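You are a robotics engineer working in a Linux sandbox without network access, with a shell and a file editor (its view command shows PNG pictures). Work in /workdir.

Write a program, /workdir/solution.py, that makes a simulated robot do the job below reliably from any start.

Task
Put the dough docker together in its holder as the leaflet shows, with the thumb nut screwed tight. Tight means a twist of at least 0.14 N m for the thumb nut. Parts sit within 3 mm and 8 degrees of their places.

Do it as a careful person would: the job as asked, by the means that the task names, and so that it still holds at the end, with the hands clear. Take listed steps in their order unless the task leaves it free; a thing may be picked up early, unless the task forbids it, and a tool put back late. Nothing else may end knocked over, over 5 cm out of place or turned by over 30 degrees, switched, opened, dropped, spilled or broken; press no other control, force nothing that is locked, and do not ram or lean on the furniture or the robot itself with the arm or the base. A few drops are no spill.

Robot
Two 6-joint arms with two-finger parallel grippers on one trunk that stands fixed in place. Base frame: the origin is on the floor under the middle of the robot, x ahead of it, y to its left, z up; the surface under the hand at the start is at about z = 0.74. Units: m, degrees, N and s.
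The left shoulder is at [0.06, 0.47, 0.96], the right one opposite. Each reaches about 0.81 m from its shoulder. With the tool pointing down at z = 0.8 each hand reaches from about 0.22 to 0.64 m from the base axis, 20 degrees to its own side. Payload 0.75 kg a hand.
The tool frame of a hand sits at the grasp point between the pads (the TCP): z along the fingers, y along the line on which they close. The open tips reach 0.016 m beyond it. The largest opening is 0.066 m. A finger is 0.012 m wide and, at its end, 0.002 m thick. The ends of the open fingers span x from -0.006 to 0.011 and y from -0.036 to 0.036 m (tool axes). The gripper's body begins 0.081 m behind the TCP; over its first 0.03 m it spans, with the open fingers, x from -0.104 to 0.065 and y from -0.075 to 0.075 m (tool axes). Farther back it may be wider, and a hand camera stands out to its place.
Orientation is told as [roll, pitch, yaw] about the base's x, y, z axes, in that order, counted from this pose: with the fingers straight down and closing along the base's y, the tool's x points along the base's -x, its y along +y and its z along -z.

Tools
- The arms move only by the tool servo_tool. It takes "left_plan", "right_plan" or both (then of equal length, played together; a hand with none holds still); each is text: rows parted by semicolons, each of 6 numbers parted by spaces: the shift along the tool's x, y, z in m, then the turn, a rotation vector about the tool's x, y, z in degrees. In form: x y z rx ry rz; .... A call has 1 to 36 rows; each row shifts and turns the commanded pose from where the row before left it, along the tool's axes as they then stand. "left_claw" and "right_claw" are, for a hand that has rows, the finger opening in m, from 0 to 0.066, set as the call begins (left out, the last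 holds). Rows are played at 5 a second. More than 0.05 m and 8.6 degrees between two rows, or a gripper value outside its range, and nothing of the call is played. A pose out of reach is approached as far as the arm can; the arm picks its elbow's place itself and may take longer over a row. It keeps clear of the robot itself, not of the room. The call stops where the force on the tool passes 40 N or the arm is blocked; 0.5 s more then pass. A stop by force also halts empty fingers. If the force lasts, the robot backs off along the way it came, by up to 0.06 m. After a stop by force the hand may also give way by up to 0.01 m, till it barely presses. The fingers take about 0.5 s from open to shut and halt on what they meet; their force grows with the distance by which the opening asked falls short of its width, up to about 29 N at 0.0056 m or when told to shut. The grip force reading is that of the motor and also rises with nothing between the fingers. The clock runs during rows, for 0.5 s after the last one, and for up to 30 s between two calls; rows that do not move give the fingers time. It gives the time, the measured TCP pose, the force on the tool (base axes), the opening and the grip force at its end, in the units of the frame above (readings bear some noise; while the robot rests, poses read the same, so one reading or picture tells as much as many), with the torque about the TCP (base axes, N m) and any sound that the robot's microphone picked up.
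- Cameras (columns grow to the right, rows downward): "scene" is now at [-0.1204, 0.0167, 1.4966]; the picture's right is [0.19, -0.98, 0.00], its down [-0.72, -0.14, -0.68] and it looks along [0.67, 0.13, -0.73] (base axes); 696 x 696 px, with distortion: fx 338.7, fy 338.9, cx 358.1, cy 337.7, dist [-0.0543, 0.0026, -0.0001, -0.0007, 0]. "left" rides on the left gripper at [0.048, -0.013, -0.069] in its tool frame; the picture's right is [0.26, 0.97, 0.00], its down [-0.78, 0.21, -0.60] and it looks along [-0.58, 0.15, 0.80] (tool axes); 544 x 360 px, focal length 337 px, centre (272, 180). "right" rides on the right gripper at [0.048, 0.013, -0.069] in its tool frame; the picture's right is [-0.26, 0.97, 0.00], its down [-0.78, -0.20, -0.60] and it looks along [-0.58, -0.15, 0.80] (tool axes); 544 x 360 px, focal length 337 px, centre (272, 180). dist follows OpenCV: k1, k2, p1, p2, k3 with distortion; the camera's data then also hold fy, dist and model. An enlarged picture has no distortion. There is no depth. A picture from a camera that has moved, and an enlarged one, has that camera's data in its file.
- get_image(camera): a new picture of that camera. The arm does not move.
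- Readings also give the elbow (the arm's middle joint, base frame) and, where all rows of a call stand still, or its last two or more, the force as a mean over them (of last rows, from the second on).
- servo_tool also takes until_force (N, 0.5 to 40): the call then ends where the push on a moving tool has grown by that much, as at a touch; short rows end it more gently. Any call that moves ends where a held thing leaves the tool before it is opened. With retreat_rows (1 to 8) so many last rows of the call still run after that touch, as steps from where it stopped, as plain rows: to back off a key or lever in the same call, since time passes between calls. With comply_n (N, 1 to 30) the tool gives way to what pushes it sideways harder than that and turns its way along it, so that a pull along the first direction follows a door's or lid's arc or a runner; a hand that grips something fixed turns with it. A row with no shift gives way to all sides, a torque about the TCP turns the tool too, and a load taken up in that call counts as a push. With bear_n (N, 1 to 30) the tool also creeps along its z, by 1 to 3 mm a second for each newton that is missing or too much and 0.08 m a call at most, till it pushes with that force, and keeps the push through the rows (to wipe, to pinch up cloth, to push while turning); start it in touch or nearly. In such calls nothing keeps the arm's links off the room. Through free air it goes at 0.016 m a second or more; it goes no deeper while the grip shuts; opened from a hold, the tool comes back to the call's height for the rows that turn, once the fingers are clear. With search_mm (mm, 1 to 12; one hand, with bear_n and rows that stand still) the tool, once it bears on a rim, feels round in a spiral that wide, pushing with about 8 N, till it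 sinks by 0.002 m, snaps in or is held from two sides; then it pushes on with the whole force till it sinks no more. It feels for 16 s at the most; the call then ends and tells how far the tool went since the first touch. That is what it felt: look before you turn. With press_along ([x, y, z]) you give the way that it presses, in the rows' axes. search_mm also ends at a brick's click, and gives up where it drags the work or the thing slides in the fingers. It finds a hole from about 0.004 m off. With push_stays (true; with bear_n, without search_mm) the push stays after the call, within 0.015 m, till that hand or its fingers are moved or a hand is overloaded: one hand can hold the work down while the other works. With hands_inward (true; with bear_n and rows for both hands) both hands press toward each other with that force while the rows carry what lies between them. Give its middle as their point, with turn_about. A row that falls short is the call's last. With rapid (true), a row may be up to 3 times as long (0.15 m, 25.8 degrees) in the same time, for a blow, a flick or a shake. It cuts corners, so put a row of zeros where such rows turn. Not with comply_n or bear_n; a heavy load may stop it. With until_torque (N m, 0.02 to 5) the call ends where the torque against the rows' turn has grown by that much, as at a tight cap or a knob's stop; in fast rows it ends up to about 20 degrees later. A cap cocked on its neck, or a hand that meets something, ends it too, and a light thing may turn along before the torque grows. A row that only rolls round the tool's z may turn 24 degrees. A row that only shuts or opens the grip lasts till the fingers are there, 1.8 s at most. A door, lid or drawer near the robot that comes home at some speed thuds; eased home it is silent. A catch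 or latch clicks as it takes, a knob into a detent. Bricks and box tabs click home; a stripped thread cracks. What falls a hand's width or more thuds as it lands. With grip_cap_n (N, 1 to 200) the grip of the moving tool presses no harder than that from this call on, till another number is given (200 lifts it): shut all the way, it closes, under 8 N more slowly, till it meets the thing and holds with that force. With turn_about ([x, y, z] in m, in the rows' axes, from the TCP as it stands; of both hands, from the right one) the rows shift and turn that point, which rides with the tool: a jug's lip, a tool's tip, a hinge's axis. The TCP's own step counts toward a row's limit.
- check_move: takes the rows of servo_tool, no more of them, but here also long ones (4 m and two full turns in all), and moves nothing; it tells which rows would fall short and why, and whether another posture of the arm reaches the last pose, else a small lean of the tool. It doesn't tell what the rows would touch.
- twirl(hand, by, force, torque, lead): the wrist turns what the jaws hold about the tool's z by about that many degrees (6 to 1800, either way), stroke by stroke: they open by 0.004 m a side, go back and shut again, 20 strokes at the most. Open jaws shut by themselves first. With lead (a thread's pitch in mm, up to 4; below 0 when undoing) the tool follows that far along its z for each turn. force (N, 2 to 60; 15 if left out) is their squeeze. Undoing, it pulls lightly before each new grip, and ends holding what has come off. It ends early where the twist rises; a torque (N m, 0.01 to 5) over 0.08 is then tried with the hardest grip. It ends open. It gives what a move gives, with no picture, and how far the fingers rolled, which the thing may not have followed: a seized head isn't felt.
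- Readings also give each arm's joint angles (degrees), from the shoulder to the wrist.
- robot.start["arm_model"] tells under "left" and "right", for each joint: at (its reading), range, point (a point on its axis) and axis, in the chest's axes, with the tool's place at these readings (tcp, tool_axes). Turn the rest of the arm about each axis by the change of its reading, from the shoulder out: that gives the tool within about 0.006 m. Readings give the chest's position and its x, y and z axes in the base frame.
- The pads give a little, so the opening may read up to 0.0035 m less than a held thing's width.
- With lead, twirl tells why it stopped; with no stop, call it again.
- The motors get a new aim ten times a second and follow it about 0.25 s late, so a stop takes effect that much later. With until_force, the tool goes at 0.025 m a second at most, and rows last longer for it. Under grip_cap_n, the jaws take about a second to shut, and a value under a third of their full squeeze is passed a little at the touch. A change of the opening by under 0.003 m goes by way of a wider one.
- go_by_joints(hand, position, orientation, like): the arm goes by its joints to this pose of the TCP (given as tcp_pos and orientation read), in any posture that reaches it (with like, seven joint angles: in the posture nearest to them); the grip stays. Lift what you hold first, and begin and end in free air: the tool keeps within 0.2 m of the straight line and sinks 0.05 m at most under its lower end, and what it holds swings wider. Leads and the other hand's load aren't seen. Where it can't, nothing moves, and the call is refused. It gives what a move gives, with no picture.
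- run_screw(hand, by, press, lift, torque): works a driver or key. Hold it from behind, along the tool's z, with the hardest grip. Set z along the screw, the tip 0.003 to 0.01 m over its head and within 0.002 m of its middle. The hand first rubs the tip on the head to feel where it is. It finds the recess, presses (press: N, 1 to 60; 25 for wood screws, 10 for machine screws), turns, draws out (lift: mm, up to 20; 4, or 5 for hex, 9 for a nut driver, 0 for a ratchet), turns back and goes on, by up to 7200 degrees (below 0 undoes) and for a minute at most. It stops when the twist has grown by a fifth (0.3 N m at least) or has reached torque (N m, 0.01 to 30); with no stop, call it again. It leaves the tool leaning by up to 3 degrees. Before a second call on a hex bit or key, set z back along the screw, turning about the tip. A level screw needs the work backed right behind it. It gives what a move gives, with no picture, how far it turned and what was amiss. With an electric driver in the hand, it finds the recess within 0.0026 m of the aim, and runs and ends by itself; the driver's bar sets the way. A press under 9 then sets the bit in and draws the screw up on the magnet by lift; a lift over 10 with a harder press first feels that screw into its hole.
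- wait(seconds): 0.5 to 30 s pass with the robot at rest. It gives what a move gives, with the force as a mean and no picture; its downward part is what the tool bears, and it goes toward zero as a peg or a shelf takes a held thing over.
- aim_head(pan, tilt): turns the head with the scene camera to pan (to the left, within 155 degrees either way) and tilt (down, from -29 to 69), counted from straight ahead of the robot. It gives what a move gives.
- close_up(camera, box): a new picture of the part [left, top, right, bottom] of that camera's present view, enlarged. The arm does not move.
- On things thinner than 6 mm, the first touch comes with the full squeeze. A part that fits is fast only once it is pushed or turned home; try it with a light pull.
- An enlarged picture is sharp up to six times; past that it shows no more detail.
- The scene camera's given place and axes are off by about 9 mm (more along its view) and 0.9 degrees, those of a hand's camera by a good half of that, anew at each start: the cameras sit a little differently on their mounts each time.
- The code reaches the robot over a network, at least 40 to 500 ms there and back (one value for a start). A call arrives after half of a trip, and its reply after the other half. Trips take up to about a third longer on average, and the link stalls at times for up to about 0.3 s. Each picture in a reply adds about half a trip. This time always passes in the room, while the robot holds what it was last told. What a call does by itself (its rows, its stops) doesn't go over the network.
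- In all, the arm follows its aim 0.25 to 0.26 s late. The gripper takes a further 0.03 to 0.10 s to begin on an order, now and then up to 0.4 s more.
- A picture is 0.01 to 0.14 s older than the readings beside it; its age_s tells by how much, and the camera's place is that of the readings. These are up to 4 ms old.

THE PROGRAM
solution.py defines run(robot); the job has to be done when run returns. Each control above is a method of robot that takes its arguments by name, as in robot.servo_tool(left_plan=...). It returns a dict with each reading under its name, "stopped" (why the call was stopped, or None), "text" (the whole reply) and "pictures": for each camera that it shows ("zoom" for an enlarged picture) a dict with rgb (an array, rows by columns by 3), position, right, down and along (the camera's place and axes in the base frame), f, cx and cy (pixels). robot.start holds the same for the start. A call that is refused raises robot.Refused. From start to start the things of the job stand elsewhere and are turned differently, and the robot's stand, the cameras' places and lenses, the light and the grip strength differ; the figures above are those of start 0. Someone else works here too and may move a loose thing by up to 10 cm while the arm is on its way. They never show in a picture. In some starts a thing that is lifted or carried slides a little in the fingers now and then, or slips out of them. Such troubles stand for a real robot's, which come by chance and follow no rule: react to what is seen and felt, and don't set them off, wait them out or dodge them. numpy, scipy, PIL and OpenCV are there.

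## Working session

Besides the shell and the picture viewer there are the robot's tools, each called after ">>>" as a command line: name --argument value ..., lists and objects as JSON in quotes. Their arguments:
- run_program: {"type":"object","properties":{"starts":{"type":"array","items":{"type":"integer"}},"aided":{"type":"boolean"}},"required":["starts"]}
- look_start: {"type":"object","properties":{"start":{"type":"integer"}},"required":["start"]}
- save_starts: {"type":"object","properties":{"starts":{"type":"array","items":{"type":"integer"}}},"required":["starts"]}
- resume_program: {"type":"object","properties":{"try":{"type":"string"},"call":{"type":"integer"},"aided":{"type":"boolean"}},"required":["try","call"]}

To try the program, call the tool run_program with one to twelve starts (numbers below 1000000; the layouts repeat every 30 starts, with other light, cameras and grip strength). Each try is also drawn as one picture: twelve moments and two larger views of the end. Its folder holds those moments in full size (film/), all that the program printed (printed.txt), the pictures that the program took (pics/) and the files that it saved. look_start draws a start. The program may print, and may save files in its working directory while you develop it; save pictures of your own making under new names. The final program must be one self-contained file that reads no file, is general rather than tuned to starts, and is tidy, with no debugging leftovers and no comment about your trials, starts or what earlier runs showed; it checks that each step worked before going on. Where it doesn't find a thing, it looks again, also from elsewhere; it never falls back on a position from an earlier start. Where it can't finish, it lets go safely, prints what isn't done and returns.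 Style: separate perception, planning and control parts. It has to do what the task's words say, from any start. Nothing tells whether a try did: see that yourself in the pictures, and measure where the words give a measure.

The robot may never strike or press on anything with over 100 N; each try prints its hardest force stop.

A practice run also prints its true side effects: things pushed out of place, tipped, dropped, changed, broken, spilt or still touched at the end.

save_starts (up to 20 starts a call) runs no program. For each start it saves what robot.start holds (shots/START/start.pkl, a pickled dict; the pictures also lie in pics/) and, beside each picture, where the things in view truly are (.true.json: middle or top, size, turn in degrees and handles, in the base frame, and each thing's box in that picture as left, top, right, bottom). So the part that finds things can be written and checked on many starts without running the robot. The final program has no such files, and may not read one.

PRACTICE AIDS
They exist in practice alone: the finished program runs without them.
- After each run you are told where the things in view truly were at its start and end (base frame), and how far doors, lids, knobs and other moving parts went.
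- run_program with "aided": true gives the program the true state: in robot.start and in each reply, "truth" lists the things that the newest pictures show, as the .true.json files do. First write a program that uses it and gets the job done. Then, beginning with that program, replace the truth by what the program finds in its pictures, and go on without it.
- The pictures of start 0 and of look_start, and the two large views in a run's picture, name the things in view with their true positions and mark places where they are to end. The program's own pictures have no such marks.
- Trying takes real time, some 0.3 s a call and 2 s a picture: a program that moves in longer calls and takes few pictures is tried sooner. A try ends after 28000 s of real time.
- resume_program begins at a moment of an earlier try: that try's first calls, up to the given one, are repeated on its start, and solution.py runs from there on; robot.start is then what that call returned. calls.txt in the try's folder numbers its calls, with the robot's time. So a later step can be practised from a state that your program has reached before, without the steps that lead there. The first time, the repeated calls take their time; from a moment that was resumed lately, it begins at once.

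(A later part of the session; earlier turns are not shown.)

```bash
cd /workdir; cat dev/src/00*.py dev/src/10_geometry.py dev/src/20_outline.py
```

```text
"""Assemble the dough docker on its upright axle and screw the thumb nut tight."""
import itertools
from dataclasses import dataclass, field, replace
from functools import cached_property

import cv2
import numpy as np
from scipy.ndimage import gaussian_filter1d, maximum_filter
from scipy.spatial.transform import Rotation

# ======================================================================================
# Geometry: poses, the arms' kinematics and the shapes of the things (metres, radians)
# ======================================================================================

MM = 0.001
DEG = np.pi / 180
EX, EY, UP = np.eye(3)
TOOL_DOWN = np.diag([-1.0, 1.0, -1.0])
HANDS = ("left", "right")
TABLE_Z = 0.74


def vec(*values):
    return np.array(values, float)


def unit(v):
    return v / (np.linalg.norm(v, axis=-1, keepdims=True) + 1e-12)


def norm(v):
    return float(np.linalg.norm(v))


def turn(rotvec):
    return cv2.Rodrigues(np.asarray(rotvec, float))[0]


def rotvec(matrix):
    return Rotation.from_matrix(matrix).as_rotvec()


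def rot_axis(angle, i, j):
    matrix = np.zeros(np.shape(angle) + (3, 3)) + np.eye(3)
    matrix[..., i, i] = matrix[..., j, j] = np.cos(angle)
    matrix[..., j, i] = np.sin(angle)
    matrix[..., i, j] = -np.sin(angle)
    return matrix


def rot_z(angle):
    return rot_axis(angle, 0, 1)


def rot_y(angle):
    return rot_axis(angle, 2, 0)


def turn_between(a, b):
    """The smallest rotation that takes the unit vector a to b."""
    axis = np.cross(a, b)
    return turn(unit(axis) * np.arctan2(norm(axis), a @ b))


def angle_between(a, b):
    return float(np.arccos(np.clip(unit(a) @ unit(b), -1, 1)))


def wrap(angle, period=2 * np.pi):
    return (angle + period / 2) % period - period / 2


def radial(angles):
    return np.stack([np.cos(angles), np.sin(angles), np.zeros_like(angles)], -1)


@dataclass(frozen=True)
class Pose:
    """A place and axes; kinematics and planning also use arrays of them."""
    p: np.ndarray
    R: np.ndarray = field(default_factory=lambda: np.eye(3))

    def __matmul__(self, other):
        return Pose(self.p + self.R @ other.p, self.R @ other.R)

    def inverse(self):
        return Pose(-self.R.T @ self.p, self.R.T)

    def out(self, points):
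        """Points given in this frame, in the parent frame."""
        return points @ self.R.T + self.p

    def into(self, points):
        """Points given in the parent frame, in this frame."""
        return (points - self.p) @ self.R

    def shifted(self, shift):
        return Pose(self.p + shift, self.R)

    def turned(self, rotation, pivot):
        return Pose(pivot + rotation @ (self.p - pivot), rotation @ self.R)

    def toward(self, other, share):
        return Pose(self.p + share * (other.p - self.p), self.R @ turn(share * rotvec(self.R.T @ other.R)))

    @property
    def axis(self):
        return self.R[..., 2]

    @property
    def yaw(self):
        return float(np.arctan2(self.R[1, 0], self.R[0, 0]))


ORIGIN = Pose(np.zeros(3))


class Kinematics:
    """Waist, shoulder, elbow and a three-joint wrist; all angles are zero with the arm straight up."""

    def __init__(self, model, chest):
        points = np.array(model["point"]) + chest
        self.shoulder = points[1]
        self.upper = norm(points[3] - points[1])
        self.fore = norm(points[5] - points[3])
        self.hand = norm(model["tcp"] + chest - points[5])

    def links(self, q):
        """The elbow, the wrist and the tool's pose."""
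        plane = rot_z(q[..., 0])
        elbow = self.shoulder + self.upper * (plane @ rot_y(q[..., 1]))[..., 2]
        fore = plane @ rot_y(q[..., 1] + q[..., 2])
        wrist = elbow + self.fore * fore[..., 2]
        tool = fore @ rot_z(q[..., 3]) @ rot_y(q[..., 4]) @ rot_z(q[..., 5])
        return elbow, wrist, Pose(wrist + self.hand * tool[..., 2], tool)

    def forward(self, q):
        return self.links(q)[2]

    def inverse(self, pose):
        """Joint angles for a tool pose; the elbow comes out straight where it is out of reach."""
        w = pose.p - self.hand * pose.axis - self.shoulder
        cosine = ((w * w).sum(-1) - self.upper ** 2 - self.fore ** 2) / (2 * self.upper * self.fore)
        elbow = np.arccos(np.clip(cosine, -1, 1))
        waist = np.arctan2(w[..., 1], w[..., 0])
        shoulder = np.arctan2(np.hypot(w[..., 0], w[..., 1]), w[..., 2]) - np.arctan2(
            self.fore * np.sin(elbow), self.upper + self.fore * np.cos(elbow))
        m = (rot_z(waist) @ rot_y(shoulder + elbow)).swapaxes(-1, -2) @ pose.R
        return np.stack([waist, shoulder, elbow, np.arctan2(m[..., 1, 2], m[..., 0, 2]),
                         np.arccos(np.clip(m[..., 2, 2], -1, 1)), np.arctan2(m[..., 2, 1], -m[..., 2, 0])], -1)


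@dataclass(frozen=True)
class Solid:
    """A box, or a cylinder about its z, given by half its sizes."""
    pose: Pose
    half: np.ndarray
    round: bool = False

    @staticmethod
    def box(frame, low, high):
        return Solid(frame @ Pose((vec(*low) + high) / 2 * MM), (vec(*high) - low) / 2 * MM)

    @staticmethod
    def post(foot, radius, height):
        return Solid(Pose(foot + height / 2 * UP), vec(radius, radius, height / 2), True)

    def distance(self, points):
        gap = np.abs(self.pose.into(points))
        if self.round:
            gap[..., 0] = gap[..., 1] = np.hypot(gap[..., 0], gap[..., 1])
        gap = (gap - self.half)[..., 1 if self.round else 0:]
        return np.sqrt((np.maximum(gap, 0) ** 2).sum(-1)) + np.minimum(gap.max(-1), 0)

    def corners(self):
        plan = radial(np.arange(12) * 30 * DEG) if self.round else vec((1, 1, 0), (1, -1, 0), (-1, 1, 0), (-1, -1, 0))
        return self.pose.out(np.vstack([plan + UP, plan - UP]) * self.half)

    @cached_property
    def bounds(self):
        return self.corners().min(0).astype(np.float32), self.corners().max(0).astype(np.float32)


@dataclass(frozen=True)
class Kind:
    """A kind of loose part. Its frame lies in its middle, with z along the bore."""
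    name: str
    radius: float
    height: float
    grip_width: float
    channel: str
    period: float = 0.0


BUSH = Kind("end bush", 14 * MM, 11 * MM, 28 * MM, "red")
SPACER = Kind("wheel spacer", 10.5 * MM, 10 * MM, 21 * MM, "blue")
WHEEL = Kind("pin wheel", 28 * MM, 12 * MM, 34 * MM, "grey", 30 * DEG)
NUT = Kind("thumb nut", 15 * MM, 20 * MM, 29 * MM, "grey", 45 * DEG)
KINDS = (BUSH, SPACER, WHEEL, NUT)
STACK = (BUSH, WHEEL) + (SPACER, WHEEL) * 5 + (BUSH,)
ASSEMBLY = STACK + (NUT,)

BORE_RADIUS = 4.5 * MM
HUB_RADIUS = 17 * MM
AXLE_RADIUS = 4 * MM
AXLE_TOP = 193 * MM
COLLAR_TOP = 39 * MM
FINGER_END = vec(1.85, 0, 16) * MM
FULL_OPENING = 66 * MM
AXLE_FACE_RADIUS = 2.9 * MM
AXLE_CONE = 2 * MM
NUT_FLUTE = 1.75 * MM
NUT_DOME = 4.3 * MM
CHAMFER = 1 * MM
LEAFLET_WIDTH, LEAFLET_HEIGHT, LEAFLET_LEAN = 0.42, 0.297, 31 * DEG


def stack_height(count):
    """How far above the table the stack ends with so many parts on it."""
    return COLLAR_TOP + sum(kind.height for kind in ASSEMBLY[:count])


def holder_solids(holder, count):
    """The holder with the frame in it and so many parts on the axle. Its x points along the handle."""
    solids = [Solid.box(holder, (-35, -35, 0), (196, 35, 11)), Solid.box(holder, (-15, -20, 0), (66, 20, 28)),
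              Solid.box(holder, (155, -22, 0), (176, 22, 117)), Solid.box(holder, (48, -4, 0), (56, 4, 115)),
              Solid.box(holder, (48, -4, 107), (86, 4, 115)), Solid.post(holder.p, 8 * MM, COLLAR_TOP),
              Solid(holder @ Pose(vec(142, 0, 111) * MM, rot_y(90 * DEG)), vec(13, 13, 59) * MM, True),
              Solid.post(holder.p, AXLE_RADIUS, AXLE_TOP)]
    if count:
        radius = max(kind.radius for kind in ASSEMBLY[:count])
        solids.append(Solid.post(holder.p + COLLAR_TOP * UP, radius, stack_height(count) - COLLAR_TOP))
    return solids


def leaflet_solid(foot):
    """The leaflet leans back from its foot, whose x points away from the robot."""
    return Solid.box(foot @ Pose(np.zeros(3), rot_y(LEAFLET_LEAN)), (-5, -215, 0), (150, 215, 305))


DECK = Solid.box(ORIGIN, (-400, -800, 0), (190, 800, 840))


@dataclass(eq=False)
class Part:
    kind: Kind
    pose: Pose

    @property
    def foot(self):
        return self.pose.p - self.kind.height / 2 * self.pose.axis

    @property
    def solid(self):
        return Solid.post(self.foot, self.kind.radius, self.kind.height)


@dataclass
class World:
    """What is known of the table: the holder, the leaflet, the loose parts and how many parts are on the axle."""
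    holder: Pose = None
    leaflet: Pose = None
    parts: list = field(default_factory=list)
    count: int = 0

    @property
    def tip(self):
        return self.holder.p + AXLE_TOP * UP

    def missing(self, kind):
        """How many loose parts of that kind are still to be found."""
        return ASSEMBLY[self.count:].count(kind) - sum(part.kind is kind for part in self.parts)

    def is_new(self, part):
        return all(norm(part.pose.p - known.pose.p) > part.kind.radius + known.kind.radius for known in self.parts)

    def fixtures(self, count=None):
        return holder_solids(self.holder, self.count if count is None else count) + [leaflet_solid(self.leaflet)]

    def solids(self, without=None, count=None):
        """All that a hand has to keep clear of. Other people's things may stand to both sides of the parts."""
        if self.holder is None:
            return [Solid.box(ORIGIN, (190, -1000, 0), (1000, 1000, 950))]
        solids = self.fixtures(count) + [part.solid for part in self.parts if part is not without]
        for side in (1, -1):
            edge = max([0.28] + [side * (part.pose.p - self.holder.p)[1] for part in self.parts]) / MM + 50
            for near, gap, height in ((-400, 0, 42), (120, 150, 275)):
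                low, high = sorted((side * (edge + gap), side * 1500))
                solids.append(Solid.box(Pose(self.holder.p), (near, low, 0), (600, high, height)))
        return solids


# ======================================================================================
# Perception: pictures, and fitting the outlines of known shapes to their edges
# ======================================================================================

class View:
    """A picture with its camera; the camera's frame has x to the right, y down and z along the view."""

    CHANNELS = {"grey": lambda r, g, b: (r + g + b) / 3,
                "shade": lambda r, g, b: 80 * np.log(np.maximum(np.maximum(r, g), b) + 25),
                "red": lambda r, g, b: r - (g + b) / 2,
                "blue": lambda r, g, b: b - r}

    def __init__(self, picture, pose):
        self.rgb = np.asarray(picture["rgb"])
        self.pose = pose
        self.f = picture["f"]
        self.centre = vec(picture["cx"], picture["cy"])
        self.size = vec(self.rgb.shape[1], self.rgb.shape[0])
        self.distortion = picture["dist"][:2] if "dist" in picture else (0.0, 0.0)
        self.tool = self.opening = None
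        self._channels = {}

    @staticmethod
    def given_pose(picture):
        axes = np.array([picture["right"], picture["down"], picture["along"]]).T
        return Pose(np.array(picture["position"], float), Rotation.from_matrix(axes).as_matrix())

    def project(self, points):
        local = self.pose.into(points)
        xy = local[..., :2] / np.maximum(local[..., 2:], 1e-4)
        r2 = np.minimum((xy ** 2).sum(-1, keepdims=True), 4.0)
        return self.centre + self.f * xy * (1 + self.distortion[0] * r2 + self.distortion[1] * r2 ** 2)

    def ray(self, pixel):
        xy = (np.asarray(pixel) - self.centre) / self.f
        return unit(self.pose.R @ vec(xy[0], xy[1], 1))

    def scale(self, point):
        """Pixels to a metre at that point."""
        return self.f / max(self.pose.into(point)[2], 1e-3)

    def shows(self, pixels, border=3.0):
        return ((pixels > border) & (pixels < self.size - border)).all(-1)

    def channel(self, name):
        if name not in self._channels:
            r, g, b = self.rgb.astype(np.float32).transpose(2, 0, 1)
            self._channels[name] = self.CHANNELS[name](r, g, b)
        return self._channels[name]


def sample(image, pixels):
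    """The image's values at pixel places given as an array of rows by columns by two."""
    place = (pixels - 0.5).astype(np.float32)
    return cv2.remap(image, place[..., 0], place[..., 1], cv2.INTER_LINEAR, borderMode=cv2.BORDER_REPLICATE)


@dataclass
class Outline:
    """Points on the edges of a shape. A sign of 1 means that the picture's value falls outward, 0 either way."""
    points: np.ndarray
    tangents: np.ndarray
    outward: np.ndarray
    signs: np.ndarray
    groups: np.ndarray

    @staticmethod
    def of(points, tangents, outward, sign, group):
        n = len(points)
        return Outline(points, np.broadcast_to(tangents, (n, 3)), np.broadcast_to(outward, (n, 3)),
                       np.full(n, sign), np.full(n, group, object))

    @staticmethod
    def joined(outlines):
        return Outline(*[np.concatenate(x) for x in zip(*[vars(o).values() for o in outlines])])

    def where(self, keep):
        return Outline(*[x[keep] for x in vars(self).values()])

    def seen(self, view, pose):
        """The points' pixels and the outward normals there."""
        pixels = view.project(pose.out(self.points))
        along = unit(view.project(pose.out(self.points + 1e-4 * self.tangents)) - pixels)
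        out = view.project(pose.out(self.points + 1e-4 * self.outward)) - pixels
        normals = np.stack([-along[:, 1], along[:, 0]], 1)
        return pixels, normals * np.where((normals * out).sum(1) < 0, -1, 1)[:, None]


def circle(radius, z, count, sign, group):
    out = radial(np.arange(count) * 2 * np.pi / count)
    return Outline.of(radius * out + z * UP, np.cross(UP, out), out, sign, group)


def line(a, b, outward, count, sign, group):
    return Outline.of(np.linspace(a, b, count), unit(b - a), outward, sign, group)


def rod_sides(a, b, radius_a, radius_b, eye, count, sign, group):
    """The two flanks of a round rod from a to b, as seen from the eye."""
    axis = unit(b - a)
    off = eye - a - axis * ((eye - a) @ axis)
    if norm(off) < 1.2 * max(radius_a, radius_b):
        return line(a, b, EX, 0, sign, group)
    lean = (radius_a + radius_b) / 2 / norm(off)
    outs = [unit(off) * lean + side * np.cross(axis, unit(off)) * np.sqrt(1 - lean ** 2) for side in (1, -1)]
    return Outline.joined([line(a + radius_a * o, b + radius_b * o, o, count, sign, group) for o in outs])


def facing(outline, eye, least=0.0, most=1.0):
    """Those points of a circle whose outward direction faces the eye by a cosine in that range."""
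    toward = unit((eye - outline.points) * vec(1, 1, 0))
    cosine = (toward * outline.outward).sum(1)
    return outline.where((cosine >= least) & (cosine <= most))


def find_edges(image, pixels, normals, signs, reach, blur):
    """For each point, the way along its normal to the best edge within reach, and that edge's contrast."""
    steps = np.arange(-np.ceil(reach + 3 * blur), np.ceil(reach + 3 * blur) + 0.1, 0.5)
    across = np.stack([normals[:, 1], -normals[:, 0]], 1)
    places = pixels[:, None] + steps[None, :, None] * normals[:, None]
    profile = np.mean([sample(image, places + k * blur * across[:, None]) for k in (-1.5, -0.5, 0.5, 1.5)], 0)
    slope = -gaussian_filter1d(profile, 2 * blur, axis=1, order=1, mode="nearest") * 5 * blur
    slope = np.where(signs[:, None] == 0, np.abs(slope), slope * signs[:, None])
    peaks = (slope >= np.roll(slope, 1, 1)) & (slope > np.roll(slope, -1, 1)) & (np.abs(steps) <= reach)
    merit = peaks * np.sqrt(np.maximum(slope, 0)) * np.exp(-0.7 * (steps / reach) ** 2)
    best = np.clip(merit.argmax(1), 1, len(steps) - 2)
    rows = np.arange(len(best))
    before, at, after = slope[rows, best - 1], slope[rows, best], slope[rows, best + 1]
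    fine = np.clip(0.5 * (before - after) / np.minimum(before - 2 * at + after, -1e-6), -1, 1)
    return steps[best] + 0.5 * fine, np.where(merit[rows, best] > 0, at, 0.0)


@dataclass
class Fit:
    """A fitted pose, the share of the outline that lies on edges, and the same by group."""
    pose: Pose
    support: float
    groups: dict
    covariance: np.ndarray = None


FAINT_EDGE = 4.0


def visible_outline(view, shape, pose, hidden):
    outline = shape(pose.into(view.pose.p))
    pixels, normals = outline.seen(view, pose)
    keep = view.shows(pixels)
    if hidden is not None:
        keep &= ~hidden(view, pixels)
    return outline.where(keep), pixels[keep], normals[keep]


def fit_outline(views, shape, channel, pose, spread, reaches, prior=None, pivot=None, hidden=None, tolerance=0.3 * MM):
    """Move a shape from `pose` till its outline lies on the edges of all views.

    shape(eye) gives the outline as seen from a point in its own frame. spread holds how far the shift and
    the turn (about `pivot`) may plausibly be from `prior`; reaches are the search distances, pass by pass.
    """
    prior = prior or pose
    pivot = prior.p if pivot is None else pivot
    stiffness = np.diag(1 / np.asarray(spread, float) ** 2)
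    fit = Fit(pose, 0.0, {})
    for reach in reaches:
        centre = pose.out(prior.into(pivot))
        rows, gaps, contrast, groups, slack = [], [], [], [], []
        for view in views:
            outline, pixels, normals = visible_outline(view, shape, pose, hidden)
            if len(pixels) < 6:
                continue
            points = pose.out(outline.points)
            scale = view.scale(points.mean(0))
            blur = np.clip(0.13 * MM * scale, 0.8, 2.0)
            offsets, strength = find_edges(view.channel(channel), pixels, normals, outline.signs,
                                           max(reach * scale, 1.5), blur)
            drift = np.stack([((view.project(points + 1e-5 * e) - pixels) * normals).sum(1) for e in np.eye(3)], 1)
            drift /= 1e-5 * scale
            rows.append(np.hstack([drift, np.cross(points - centre, drift)]))
            gaps.append(offsets / scale)
            contrast.append(strength)
            groups.append(outline.groups)
            slack.append(np.full(len(pixels), max(tolerance, 0.8 / scale)))
        if not rows:
            return fit
        rows, gaps, contrast, groups, slack = map(np.concatenate, (rows, gaps, contrast, groups, slack))
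        trust = contrast ** 2 / (contrast ** 2 + (2 * FAINT_EDGE) ** 2)
        state = np.r_[centre - pivot, rotvec(pose.R @ prior.R.T)]
        step = np.zeros(6)
        for width in (reach, reach / 2, reach / 3, reach / 4):
            weight = trust / (1 + ((gaps - rows @ step) / np.maximum(width, slack / 2)) ** 2) ** 2 / slack ** 2
            information = rows.T @ (weight[:, None] * rows) + stiffness
            step = np.linalg.solve(information, rows.T @ (weight * gaps) - stiffness @ state)
        pose = pose.turned(turn(step[3:]), centre).shifted(step[:3])
        on_edge = (np.abs(gaps - rows @ step) < slack) & (contrast > FAINT_EDGE)
        fit = Fit(pose, float(on_edge.mean()), {g: float(on_edge[groups == g].mean()) for g in set(groups)},
                  np.linalg.inv(information))
    return fit


def slide_outline(view, shape, channel, poses, radius, grain, hidden=None, faint=6.0):
    """Slide each posed outline over the picture, within `radius`; give the poses that match well, the best first."""
    scale = view.scale(poses[0].p)
    pitch = max(grain * scale, 1.0)
    smooth = cv2.GaussianBlur(view.channel(channel), (0, 0), pitch)
    slope = np.stack([cv2.Sobel(smooth, cv2.CV_32F, *d, scale=-pitch * 2.5 / 8) for d in ((1, 0), (0, 1))], -1)
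    slope /= np.sqrt((slope ** 2).sum(-1, keepdims=True) + faint ** 2)
    slope[:2] = slope[-2:] = slope[:, :2] = slope[:, -2:] = 0
    steps = np.arange(-np.ceil(radius * scale / pitch), np.ceil(radius * scale / pitch) + 1) * pitch
    shifts = np.stack(np.meshgrid(steps, steps), -1)
    found = []
    for pose in poses:
        outline, pixels, normals = visible_outline(view, shape, pose, hidden)
        if len(pixels) < 6:
            continue
        scores = []
        for block in np.array_split(shifts.reshape(-1, 2), 1 + shifts.size // 8000):
            g = sample(slope, pixels[None] + block[:, None])
            across = g[..., 0] * normals[:, 0] + g[..., 1] * normals[:, 1]
            along = g[..., 0] * normals[:, 1] - g[..., 1] * normals[:, 0]
            agree = np.where(outline.signs == 0, across ** 2 - along ** 2,
                             np.maximum(across * outline.signs, -0.3) * np.abs(across) - 0.3 * along ** 2)
            scores.append(agree.mean(1))
        scores = np.concatenate(scores).reshape(shifts.shape[:2])
        peaks = scores == maximum_filter(scores, 9)
        to_metres = view.pose.R[:, :2] / view.scale(pose.out(outline.points).mean(0))
        found += [(scores[peaks][i], pose.shifted(to_metres @ shifts[peaks][i])) for i in np.argsort(-scores[peaks])[:3]]
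    return [pose for _, pose in sorted(found, key=lambda item: -item[0])]


def best_fit(guesses, fitter, enough=0.85, most=6):
    """Fit from one guess after another till one is good enough; give the best."""
    fits = [Fit(None, 0.0, {})]
    for guess in guesses[:most]:
        fits.append(fitter(guess))
        if fits[-1].support > enough:
            break
    return max(fits, key=lambda fit: fit.support)cat: 'dev/src/00*.py': No such file or directory
```

```bash
cd /workdir; cat dev/src/22_shapes.py dev/src/24_cameras.py dev/src/26_survey.py
```

```text
# ---- The outlines of the things ------------------------------------------------------

def finger_corners(opening, side):
    """Corners of one finger: the two at its end on the pad, the one at its back, and the same 50 mm up."""
    y = opening / 2 / MM
    corners = vec((6.75, y, 16), (-3.06, y, 16), (6.75, y + 2, 16),
                  (24.4, y + 4.8, -34), (-20.7, y + 4.8, -34), (17.0, y + 23.2, -34))
    return corners * vec(1, side, 1) * MM


def fingers_shape(opening):
    def shape(eye):
        edges = []
        for side in (1, -1):
            front, rear, back, _, rear_up, back_up = finger_corners(opening, side)
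            edges += [line(front + 0.1 * (rear - front), front + 0.9 * (rear - front), UP - side * EY, 12, -1, side),
                      line(rear + 0.04 * (rear_up - rear), rear + 0.6 * (rear_up - rear), -side * EY, 14, -1, side),
                      line(back + 0.04 * (back_up - back), back + 0.5 * (back_up - back), EX + UP, 14, -1, side)]
        return Outline.joined(edges)
    return shape


def bore_outline(top, eye):
    """The bore's upper edge, and its lower one as far as that shows through."""
    upper = circle(BORE_RADIUS, top - CHAMFER, 32, 0, "bore")
    lower = circle(BORE_RADIUS, CHAMFER - top, 32, 0, "exit")
    at_upper = lower.points + (eye - lower.points) * (2 * (top - CHAMFER) / (eye[2] + top - CHAMFER))
    edges = [lower.where(np.hypot(at_upper[:, 0], at_upper[:, 1]) < BORE_RADIUS - 0.5 * MM)]
    if eye[2] - top > 1.1 * np.hypot(eye[0], eye[1]):
        return Outline.joined(edges + [upper])
    return Outline.joined(edges + [facing(upper, eye, -1, 0), facing(circle(BORE_RADIUS + CHAMFER, top, 32, 0, "bore"), eye, 0.5)])


def ring_shape(kind):
    def shape(eye):
        r, top = kind.radius, kind.height / 2
        oblique = np.hypot(eye[0], eye[1]) > 2.0 * r
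        edges = [circle(r - 0.1 * MM, top - 0.3 * MM, 64, 1, "rim"), bore_outline(top, eye)]
        if oblique:
            edges.append(facing(circle(r, -top + 0.4 * MM, 48, 1, "foot"), eye, 0.2))
        return Outline.joined(edges)
    return shape


def wheel_shape(eye):
    top = WHEEL.height / 2
    edges = [circle(HUB_RADIUS - 0.2 * MM, top, 72, 1, "rim"), bore_outline(top, eye)]
    for out in radial(np.arange(12) * WHEEL.period):
        pin = Outline.joined([rod_sides(19 * MM * out, 26.5 * MM * out, 2.6 * MM, 1.7 * MM, eye, 4, 0, "pins")])
        at_top = pin.points + (eye - pin.points) * ((top - pin.points[:, 2:]) / (eye[2] - pin.points[:, 2:]))
        edges.append(pin.where(np.hypot(at_top[:, 0], at_top[:, 1]) > HUB_RADIUS + 0.5 * MM))
    return Outline.joined(edges)


def nut_shape(eye):
    """The silhouette of the fluted knob: the far half of its shoulder and the near half of its foot."""
    angles = np.arange(96) * 2 * np.pi / 96
    out = radial(angles)
    points = (NUT.radius - NUT_FLUTE * (1 - np.cos(8 * angles)) / 2)[:, None] * out
    tangents = unit(np.roll(points, -1, 0) - np.roll(points, 1, 0))
    shoulder = Outline.of(points - 0.35 * MM * out + (NUT.height / 2 - NUT_DOME) * UP, tangents, out, -1, "rim")
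    foot = Outline.of(points - 0.1 * MM * out - (NUT.height / 2 - 0.3 * MM) * UP, tangents, out, -1, "foot")
    return Outline.joined([facing(shoulder, eye, -1, -0.15), facing(foot, eye, 0.3)])


def axle_shape(bare):
    """The axle's tip, with so much of its length bare; the origin lies in the tip's face."""
    def shape(eye):
        shoulder = -AXLE_CONE * UP
        edges = [circle(AXLE_FACE_RADIUS, 0.0, 32, 0, "face"),
                 facing(circle(AXLE_RADIUS, -AXLE_CONE, 32, 0, "cone"), eye, 0.0)]
        if (eye[2] > np.hypot(eye[0], eye[1]) * AXLE_CONE / (AXLE_RADIUS - AXLE_FACE_RADIUS)):
            edges[1] = circle(AXLE_RADIUS, -AXLE_CONE, 32, 0, "cone")
        edges.append(rod_sides(shoulder - MM * UP, -min(bare, 0.04) * UP, AXLE_RADIUS, AXLE_RADIUS, eye, 14, 0, "flanks"))
        return Outline.joined(edges)
    return shape


def box_edges(low, high, eye, spacing, group):
    """The far top edges and the near bottom edges of a dark box."""
    edges = []
    for axis, side in itertools.product((0, 1), (-1, 1)):
        outward = side * np.eye(3)[axis]
        a, b = low.copy(), high.copy()
        a[axis] = b[axis] = high[axis] if side > 0 else low[axis]
        a[2] = b[2] = low[2] if (eye - a) @ outward > 0 else high[2]
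        edges.append(line(a + 0.08 * (b - a), b - 0.08 * (b - a), outward, int(norm(b - a) / spacing) + 2, -1, group))
    return Outline.joined(edges)


def holder_shape(eye):
    """The holder's plate with its screws, and the frame in it; the origin is on the table under the axle."""
    edges = [box_edges(vec(-35, -35, 0.5) * MM, vec(196, 35, 10) * MM, eye, 5 * MM, "plate"),
             rod_sides(vec(95, 0, 111) * MM, vec(152, 0, 111) * MM, 12.5 * MM, 12.5 * MM, eye, 16, -1, "handle"),
             rod_sides(vec(0, 0, 120) * MM, vec(0, 0, 180) * MM, AXLE_RADIUS, AXLE_RADIUS, eye, 10, 0, "axle")]
    for u, v in itertools.product((-24.5, 187.5), (-27, 27)):
        screw = circle(3.3 * MM, 12.5 * MM, 10, 1, "screws")
        screw.points = screw.points + vec(u, v, 0) * MM
        edges.append(screw)
    return Outline.joined(edges)


def leaflet_shape(eye):
    """The sheet's edges; the origin lies in the middle of its foot, with x pointing away from the robot."""
    side, rise = LEAFLET_WIDTH / 2 * EY, LEAFLET_HEIGHT * rot_y(LEAFLET_LEAN)[:, 2]
    foot = 3 * MM * UP
    return Outline.joined([line(foot - 0.95 * side, foot + 0.95 * side, -rise, 40, 1, "foot"),
                           line(foot + rise - 0.95 * side, foot + rise + 0.95 * side, rise, 40, 1, "top")] +
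                          [line(foot + s + 0.05 * rise, foot + s + 0.95 * rise, s, 30, 1, "sides") for s in (side, -side)])


def part_shape(kind):
    return wheel_shape if kind is WHEEL else nut_shape if kind is NUT else ring_shape(kind)


# ---- The cameras ---------------------------------------------------------------------

RECOGNISED = 0.5


def zoom_box(view, pixel, half):
    """A box of the picture's shape that holds `half` pixels to each side of the pixel, as far as it can."""
    size = view.size * np.clip(2 * half / view.size[1], 1 / 6, 1)
    corner = np.clip(pixel - size / 2, 0, view.size - size)
    return [int(round(x)) for x in (*corner, *(corner + size))]


class SceneCamera:
    """The camera on the head. Its given place is corrected once a hand has found the holder."""

    TILE = 180

    def __init__(self, link):
        self.link = link
        self.correction = ORIGIN

    def _view(self, picture):
        return View(picture, self.correction @ View.given_pose(picture))

    def aim(self, pan):
        self.link.order("aim_head", pan=float(pan / DEG), tilt=50.0)

    def whole(self):
        return self._view(self.link.order("get_image", camera="scene")["pictures"]["scene"])

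    def close(self, whole, pixel, half):
        return self._view(self.link.order("close_up", camera="scene", box=zoom_box(whole, pixel, half))["pictures"]["zoom"])

    def tiles(self, whole, points):
        """Enlarged pictures that together show these points."""
        pixels = np.clip(whole.project(points), 0, whole.size)
        low, high = pixels.min(0), pixels.max(0)
        middles = [np.linspace(a + self.TILE / 2, b - self.TILE / 2, int(np.ceil((b - a - 40) / (self.TILE - 30))))
                   for a, b in zip(low, high)]
        return [self.close(whole, vec(*middle), self.TILE / 2) for middle in itertools.product(*middles)]


class HandCamera:
    """Places in its views are as the arm's readings have them, so they are exact relative to the fingers."""

    def __init__(self, link, arm):
        self.link, self.arm = link, arm
        self.lens = link.start["pictures"][arm.hand]
        self.given_mount = self.mount = arm.pose.inverse() @ View.given_pose(self.lens)

    def _view(self, picture):
        view = View(picture, View.given_pose(picture) @ self.given_mount.inverse() @ self.mount)
        view.tool, view.opening = view.pose @ self.mount.inverse(), self.arm.opening
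        return view

    def outlook(self, tool):
        """The camera's geometry with the tool at that pose."""
        view = View(self.lens, tool @ self.mount)
        view.tool, view.opening = tool, FULL_OPENING
        return view

    def whole(self):
        return self._view(self.link.order("get_image", camera=self.arm.hand)["pictures"][self.arm.hand])

    def close(self, point, radius):
        outlook = self.outlook(self.arm.pose)
        box = zoom_box(outlook, outlook.project(point), radius * outlook.scale(point))
        return self._view(self.link.order("close_up", camera=self.arm.hand, box=box)["pictures"]["zoom"])

    def calibrate(self):
        """Find where the camera sits on the hand from the outline of the open fingers."""
        view = self.whole()
        view.pose = self.given_mount
        shape = fingers_shape(view.opening)
        guesses = [Pose(depth * view.pose.axis) for depth in np.arange(-18, 19, 3) * MM]
        guess = slide_outline(view, shape, "shade", guesses, 20 * MM, 0.4 * MM)[0]
        fit = fit_outline([view], shape, "shade", guess, [6 * MM] * 3 + [0.006] * 3, vec(3, 2, 1, 0.7, 0.7) * MM,
                          prior=ORIGIN, pivot=view.pose.p, tolerance=0.15 * MM)
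        self.mount = fit.pose.inverse() @ self.given_mount
        return fit.support > 0.7

    def locate(self, kind, guess, doubt, yaw_known=True, hidden=None):
        """The pose of a part that lies within `doubt` of the guess, or None."""
        view, shape = self.close(guess.p, kind.radius + kind.height / 3 + doubt), part_shape(kind)
        hidden = hidden or behind_fingers

        def fitter(pose):
            return fit_outline([view], shape, kind.channel, pose, [doubt] * 3 + [0.07, 0.07, 0.2],
                               vec(2, 1.2, 0.7, 0.5, 0.5) * MM, hidden=hidden, tolerance=max(0.25 * MM, doubt / 40))

        ray = unit(guess.p - view.pose.p)
        yaws = [0] if yaw_known or not kind.period else np.arange(6) / 6 * kind.period
        guesses = [Pose(guess.p + k * doubt * ray, guess.R @ rot_z(yaw)) for k in (0, -0.6, 0.6) for yaw in yaws]
        fit = best_fit(slide_outline(view, shape, kind.channel, guesses, doubt, max(0.4 * MM, doubt / 20), hidden), fitter, 0.8)
        note("   fit", kind.name, round(fit.support, 2), fit.pose and (mm(fit.pose.p - guess.p), dg(fit.pose.axis[:2]), dg(wrap(fit.pose.yaw, kind.period or 0.001))), {k: round(v, 2) for k, v in fit.groups.items()})  #DEV
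        show(kind.name[-6:], view, shape, fit.pose, hidden, "%.2f" % fit.support)  #DEV
        return fit.pose if fit.support > RECOGNISED else None

    def locate_tip(self, guess, doubt, bare):
        """The pose of the axle's tip, which lies within `doubt` of the guess, or None."""
        view, shape = self.close(guess, 2 * AXLE_RADIUS + doubt), axle_shape(bare)

        def fitter(pose):
            return fit_outline([view], shape, "grey", pose, [doubt] * 3 + [0.05, 0.05, 0.001], vec(1, 0.6, 0.4, 0.4) * MM,
                               hidden=behind_fingers, tolerance=0.15 * MM)

        guesses = [Pose(guess + k * doubt * unit(guess - view.pose.p)) for k in (0, -0.5, 0.5)]
        fit = best_fit(slide_outline(view, shape, "grey", guesses, doubt, 0.25 * MM, behind_fingers, faint=3), fitter, 0.75)
        note("   tip", round(fit.support, 2), fit.pose and (mm(fit.pose.p), mm(fit.pose.p - guess), dg(fit.pose.axis[:2])), {k: round(v, 2) for k, v in fit.groups.items()})  #DEV
        show("tip", view, shape, fit.pose, behind_fingers, "%.2f" % fit.support)  #DEV
        return fit.pose if fit.support > RECOGNISED else None

    def trued(self, place, upright):
        """Where the readings will have a seen place once the fingers are there.

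        The hand truly leans some degrees against its readings, which shows in how upright things appear.
        """
        pivot = self.arm.pose.out(FINGER_END)
        return pivot + turn_between(upright, UP) @ (place - pivot)


def behind_fingers(view, pixels):
    """Which pixels of a hand camera's view the fingers cover."""
    covered = np.zeros(len(pixels), bool)
    for side in (1, -1) if view.tool is not None else ():
        corners = view.project(view.tool.out(finger_corners(view.opening, side)))
        covered |= inside_hull(corners, pixels, 0.4 * MM * view.scale(view.tool.p))
    return covered


def behind(solid):
    """A test for the pixels that the fingers or that solid cover."""
    def covered(view, pixels):
        return behind_fingers(view, pixels) | inside_hull(view.project(solid.corners()), pixels)
    return covered


def in_sight(view, points, solids=()):
    """Which points show in the view, with neither the fingers nor one of the solids before them."""
    pixels = view.project(points)
    clear = view.shows(pixels, 10) & (view.pose.into(points)[:, 2] > 0)
    if view.tool is not None:
        clear[clear] = ~behind_fingers(view, pixels[clear])
    for solid in solids:
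        corners = solid.corners()
        if clear.any() and view.pose.into(corners)[:, 2].min() > 0:
            clear[clear] = ~inside_hull(view.project(corners), pixels[clear])
    return clear


def inside_hull(corners, pixels, margin=0.0):
    hull = cv2.convexHull(corners.astype(np.float32), clockwise=False)[:, 0]
    along = unit(np.roll(hull, -1, 0) - hull)
    off = pixels[:, None] - hull
    return (along[:, 0] * off[..., 1] - along[:, 1] * off[..., 0] > -margin).all(1)


# ---- Finding things anywhere on the table ----------------------------------------------

class Chart:
    """A view redrawn as the table seen from straight above; rows run along x and columns along y."""

    LOW, HIGH = vec(0.15, -0.75), vec(0.9, 0.75)

    def __init__(self, view, grain, height):
        self.grain, self.z = grain, TABLE_Z + height
        coarse = self._grid(self.LOW, self.HIGH, 0.02).reshape(-1, 3)
        shown = coarse[in_sight(view, coarse), :2]
        self.low, high = (shown.min(0) - 0.03, shown.max(0) + 0.03) if len(shown) else (self.LOW, self.LOW + 0.1)
        points = self._grid(self.low, high, grain)
        pixels = view.project(points)
        self.valid = view.shows(pixels, 1) & (view.pose.into(points)[..., 2] > 0) & (points[..., 0] > self.LOW[0])
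        self.rgb = sample(view.rgb, pixels).astype(np.float32)

    def _grid(self, low, high, grain):
        x, y = np.meshgrid(np.arange(low[0], high[0], grain), np.arange(low[1], high[1], grain), indexing="ij")
        return np.stack([x, y, np.full_like(x, self.z)], -1)

    def offsets(self, reach):
        """The x and y of a filter's cells about its middle."""
        steps = np.arange(-round(reach / self.grain), round(reach / self.grain) + 1) * self.grain
        return np.meshgrid(steps, steps, indexing="ij")

    @staticmethod
    def filtered(image, kernel):
        return cv2.filter2D(image, -1, (kernel / np.abs(kernel).sum()).astype(np.float32))

    def peaks(self, response, least, spacing, most=12):
        """The places and cells where the response peaks, the strongest first."""
        response = np.where(self.valid, response, 0)
        cells = np.argwhere((response > least) & (response == maximum_filter(response, int(2 * spacing / self.grain))))
        cells = sorted(map(tuple, cells), key=lambda cell: -response[cell])[:most]
        return [(np.r_[self.low + self.grain * vec(*cell), self.z], cell) for cell in cells]

    def standing_out(self, image, inner, outer):
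        """By how much a disc exceeds the ring around it, in at least three of the ring's quarters."""
        x, y = self.offsets(outer + 5 * MM)
        radius = np.hypot(x, y)
        ring = (radius > outer) & (radius < outer + 5 * MM)
        quarters = [self.filtered(image, ring & (a * x >= 0) & (b * y >= 0)) for a in (1, -1) for b in (1, -1)]
        return self.filtered(image, radius < inner) - np.sort(quarters, 0)[2]

    def candidates(self, kind):
        """For each place at which a part of that kind may lie, some poses that it may have."""
        r, g, b = self.rgb.transpose(2, 0, 1)
        light = np.log(self.rgb.max(-1) + 25)
        if kind is WHEEL:
            x, y = self.offsets(kind.radius)
            pins = (np.hypot(x, y) > HUB_RADIUS + 3 * MM) & (np.hypot(x, y) < kind.radius - MM)
            waves = [self.filtered(light, pins * wave(12 * np.arctan2(y, x))) for wave in (np.cos, np.sin)]
            spread = np.sqrt(np.maximum(self.filtered(light ** 2, pins) - self.filtered(light, pins) ** 2, 0))
            return [[Pose(place, rot_z((np.arctan2(waves[1][cell], waves[0][cell]) + half) / 12)) for half in (0, np.pi)]
                    for place, cell in self.peaks(np.hypot(*waves) / (spread + 0.02), 0.4, 0.03)]
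        if kind is NUT:
            peaks = self.peaks(self.standing_out(-light, 12 * MM, 21 * MM), 0.5, 0.02)
            return [[Pose(place, rot_z(k * kind.period / 5)) for k in range(5)] for place, _ in peaks]
        colour = (r - np.maximum(g, b) if kind is BUSH else b - r) / (r + g + b + 60)
        return [[Pose(place)] for place, _ in self.peaks(self.standing_out(colour, kind.radius, kind.radius + 6 * MM), 0.06, 0.02)]


def holder_guesses(view):
    """Poses at which the holder's dark plate may lie, the likeliest first."""
    chart = Chart(view, 3 * MM, 8 * MM)
    dark = -np.log(chart.rgb.max(-1) + 25)
    x, y = chart.offsets(0.15)
    found = []
    for yaw in np.arange(0, 180, 10) * DEG:
        u, v = x * np.cos(yaw) + y * np.sin(yaw), y * np.cos(yaw) - x * np.sin(yaw)
        inside = [chart.filtered(dark, (np.abs(u - k * 0.075) < 0.036) & (np.abs(v) < 0.03)) for k in (-1, 0, 1)]
        around = [chart.filtered(dark, (np.abs(s * u - 0.135) < 0.012) & (np.abs(v) < 0.03)) for s in (1, -1)]
        around += [chart.filtered(dark, (np.abs(s * v - 0.052) < 0.01) & (np.abs(u) < 0.11)) for s in (1, -1)]
        response = np.min(inside, 0) - np.sort(around, 0)[2]
        found += [(response[cell], place, yaw) for place, cell in chart.peaks(response, 0.15, 0.05, 3)]
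    return [Pose(vec(*place[:2], TABLE_Z), rot_z(yaw + half)) @ Pose(-79.5 * MM * EX)
            for _, place, yaw in sorted(found, key=lambda item: -item[0])[:4] for half in (0, np.pi)]


def fit_holder(view, guesses, doubt, tilt_doubt):
    def fitter(pose):
        return fit_outline([view], holder_shape, "shade", pose, [doubt] * 3 + [tilt_doubt, tilt_doubt, 0.1],
                           vec(8, 5, 3, 2, 1.5) * MM, hidden=behind_fingers, tolerance=0.8 * MM)
    return best_fit(slide_outline(view, holder_shape, "shade", guesses, doubt, 1.5 * MM, behind_fingers), fitter)


def fit_leaflet(view, holder):
    """The leaflet stands behind the holder and faces the robot."""
    def fitter(pose):
        return fit_outline([view], leaflet_shape, "grey", pose, (0.05, 0.05, 0.005, 0.01, 0.03, 0.1),
                           vec(15, 10, 6, 4) * MM, tolerance=2 * MM)
    guesses = [Pose(holder.p + vec(0.22, aside, 0), rot_z(yaw * DEG)) for aside in (-0.15, 0, 0.15) for yaw in range(-15, 16, 5)]
    return best_fit(slide_outline(view, leaflet_shape, "grey", guesses, 0.1, 4 * MM, faint=4), fitter, 0.92)


def on_table(view, pose, height=0.0):
    """The upright pose that lies on the same line of sight, so high above the table."""
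    ray = pose.p - view.pose.p
    return Pose(view.pose.p + ray * (TABLE_Z + height - view.pose.p[2]) / ray[2], rot_z(pose.yaw))


def spot_parts(view, solids):
    """The parts that a view shows on the table where the solids do not hide them, each with its fit's support."""
    chart, spotted = Chart(view, MM, 8 * MM), []
    for kind in KINDS:
        shape = part_shape(kind)

        def fitter(pose):
            return fit_outline([view], shape, kind.channel, pose, vec(6 * MM, 6 * MM, 8 * MM, 0.04, 0.04, 0.15),
                               vec(2, 1.5, 1, 1) * MM, hidden=behind_fingers, tolerance=0.5 * MM)

        for guesses in chart.candidates(kind):
            if not in_sight(view, guesses[0].p[None], solids)[0]:
                continue
            guesses = [on_table(view, guess, kind.height / 2) for guess in guesses]
            fit = best_fit(slide_outline(view, shape, kind.channel, guesses, 8 * MM, 0.7 * MM, behind_fingers), fitter, 0.8, 3)
            if fit.support > RECOGNISED:
                spotted.append((fit.support, Part(kind, on_table(view, fit.pose, kind.height / 2))))
    return spotted


def distinct(spotted):
    """The parts, the best seen first, without those that were spotted twice."""
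    parts = []
    for _, part in sorted(spotted, key=lambda item: -item[0]):
        if all(norm(part.pose.p - other.pose.p) > 18 * MM for other in parts):
            parts.append(part)
    return parts
```

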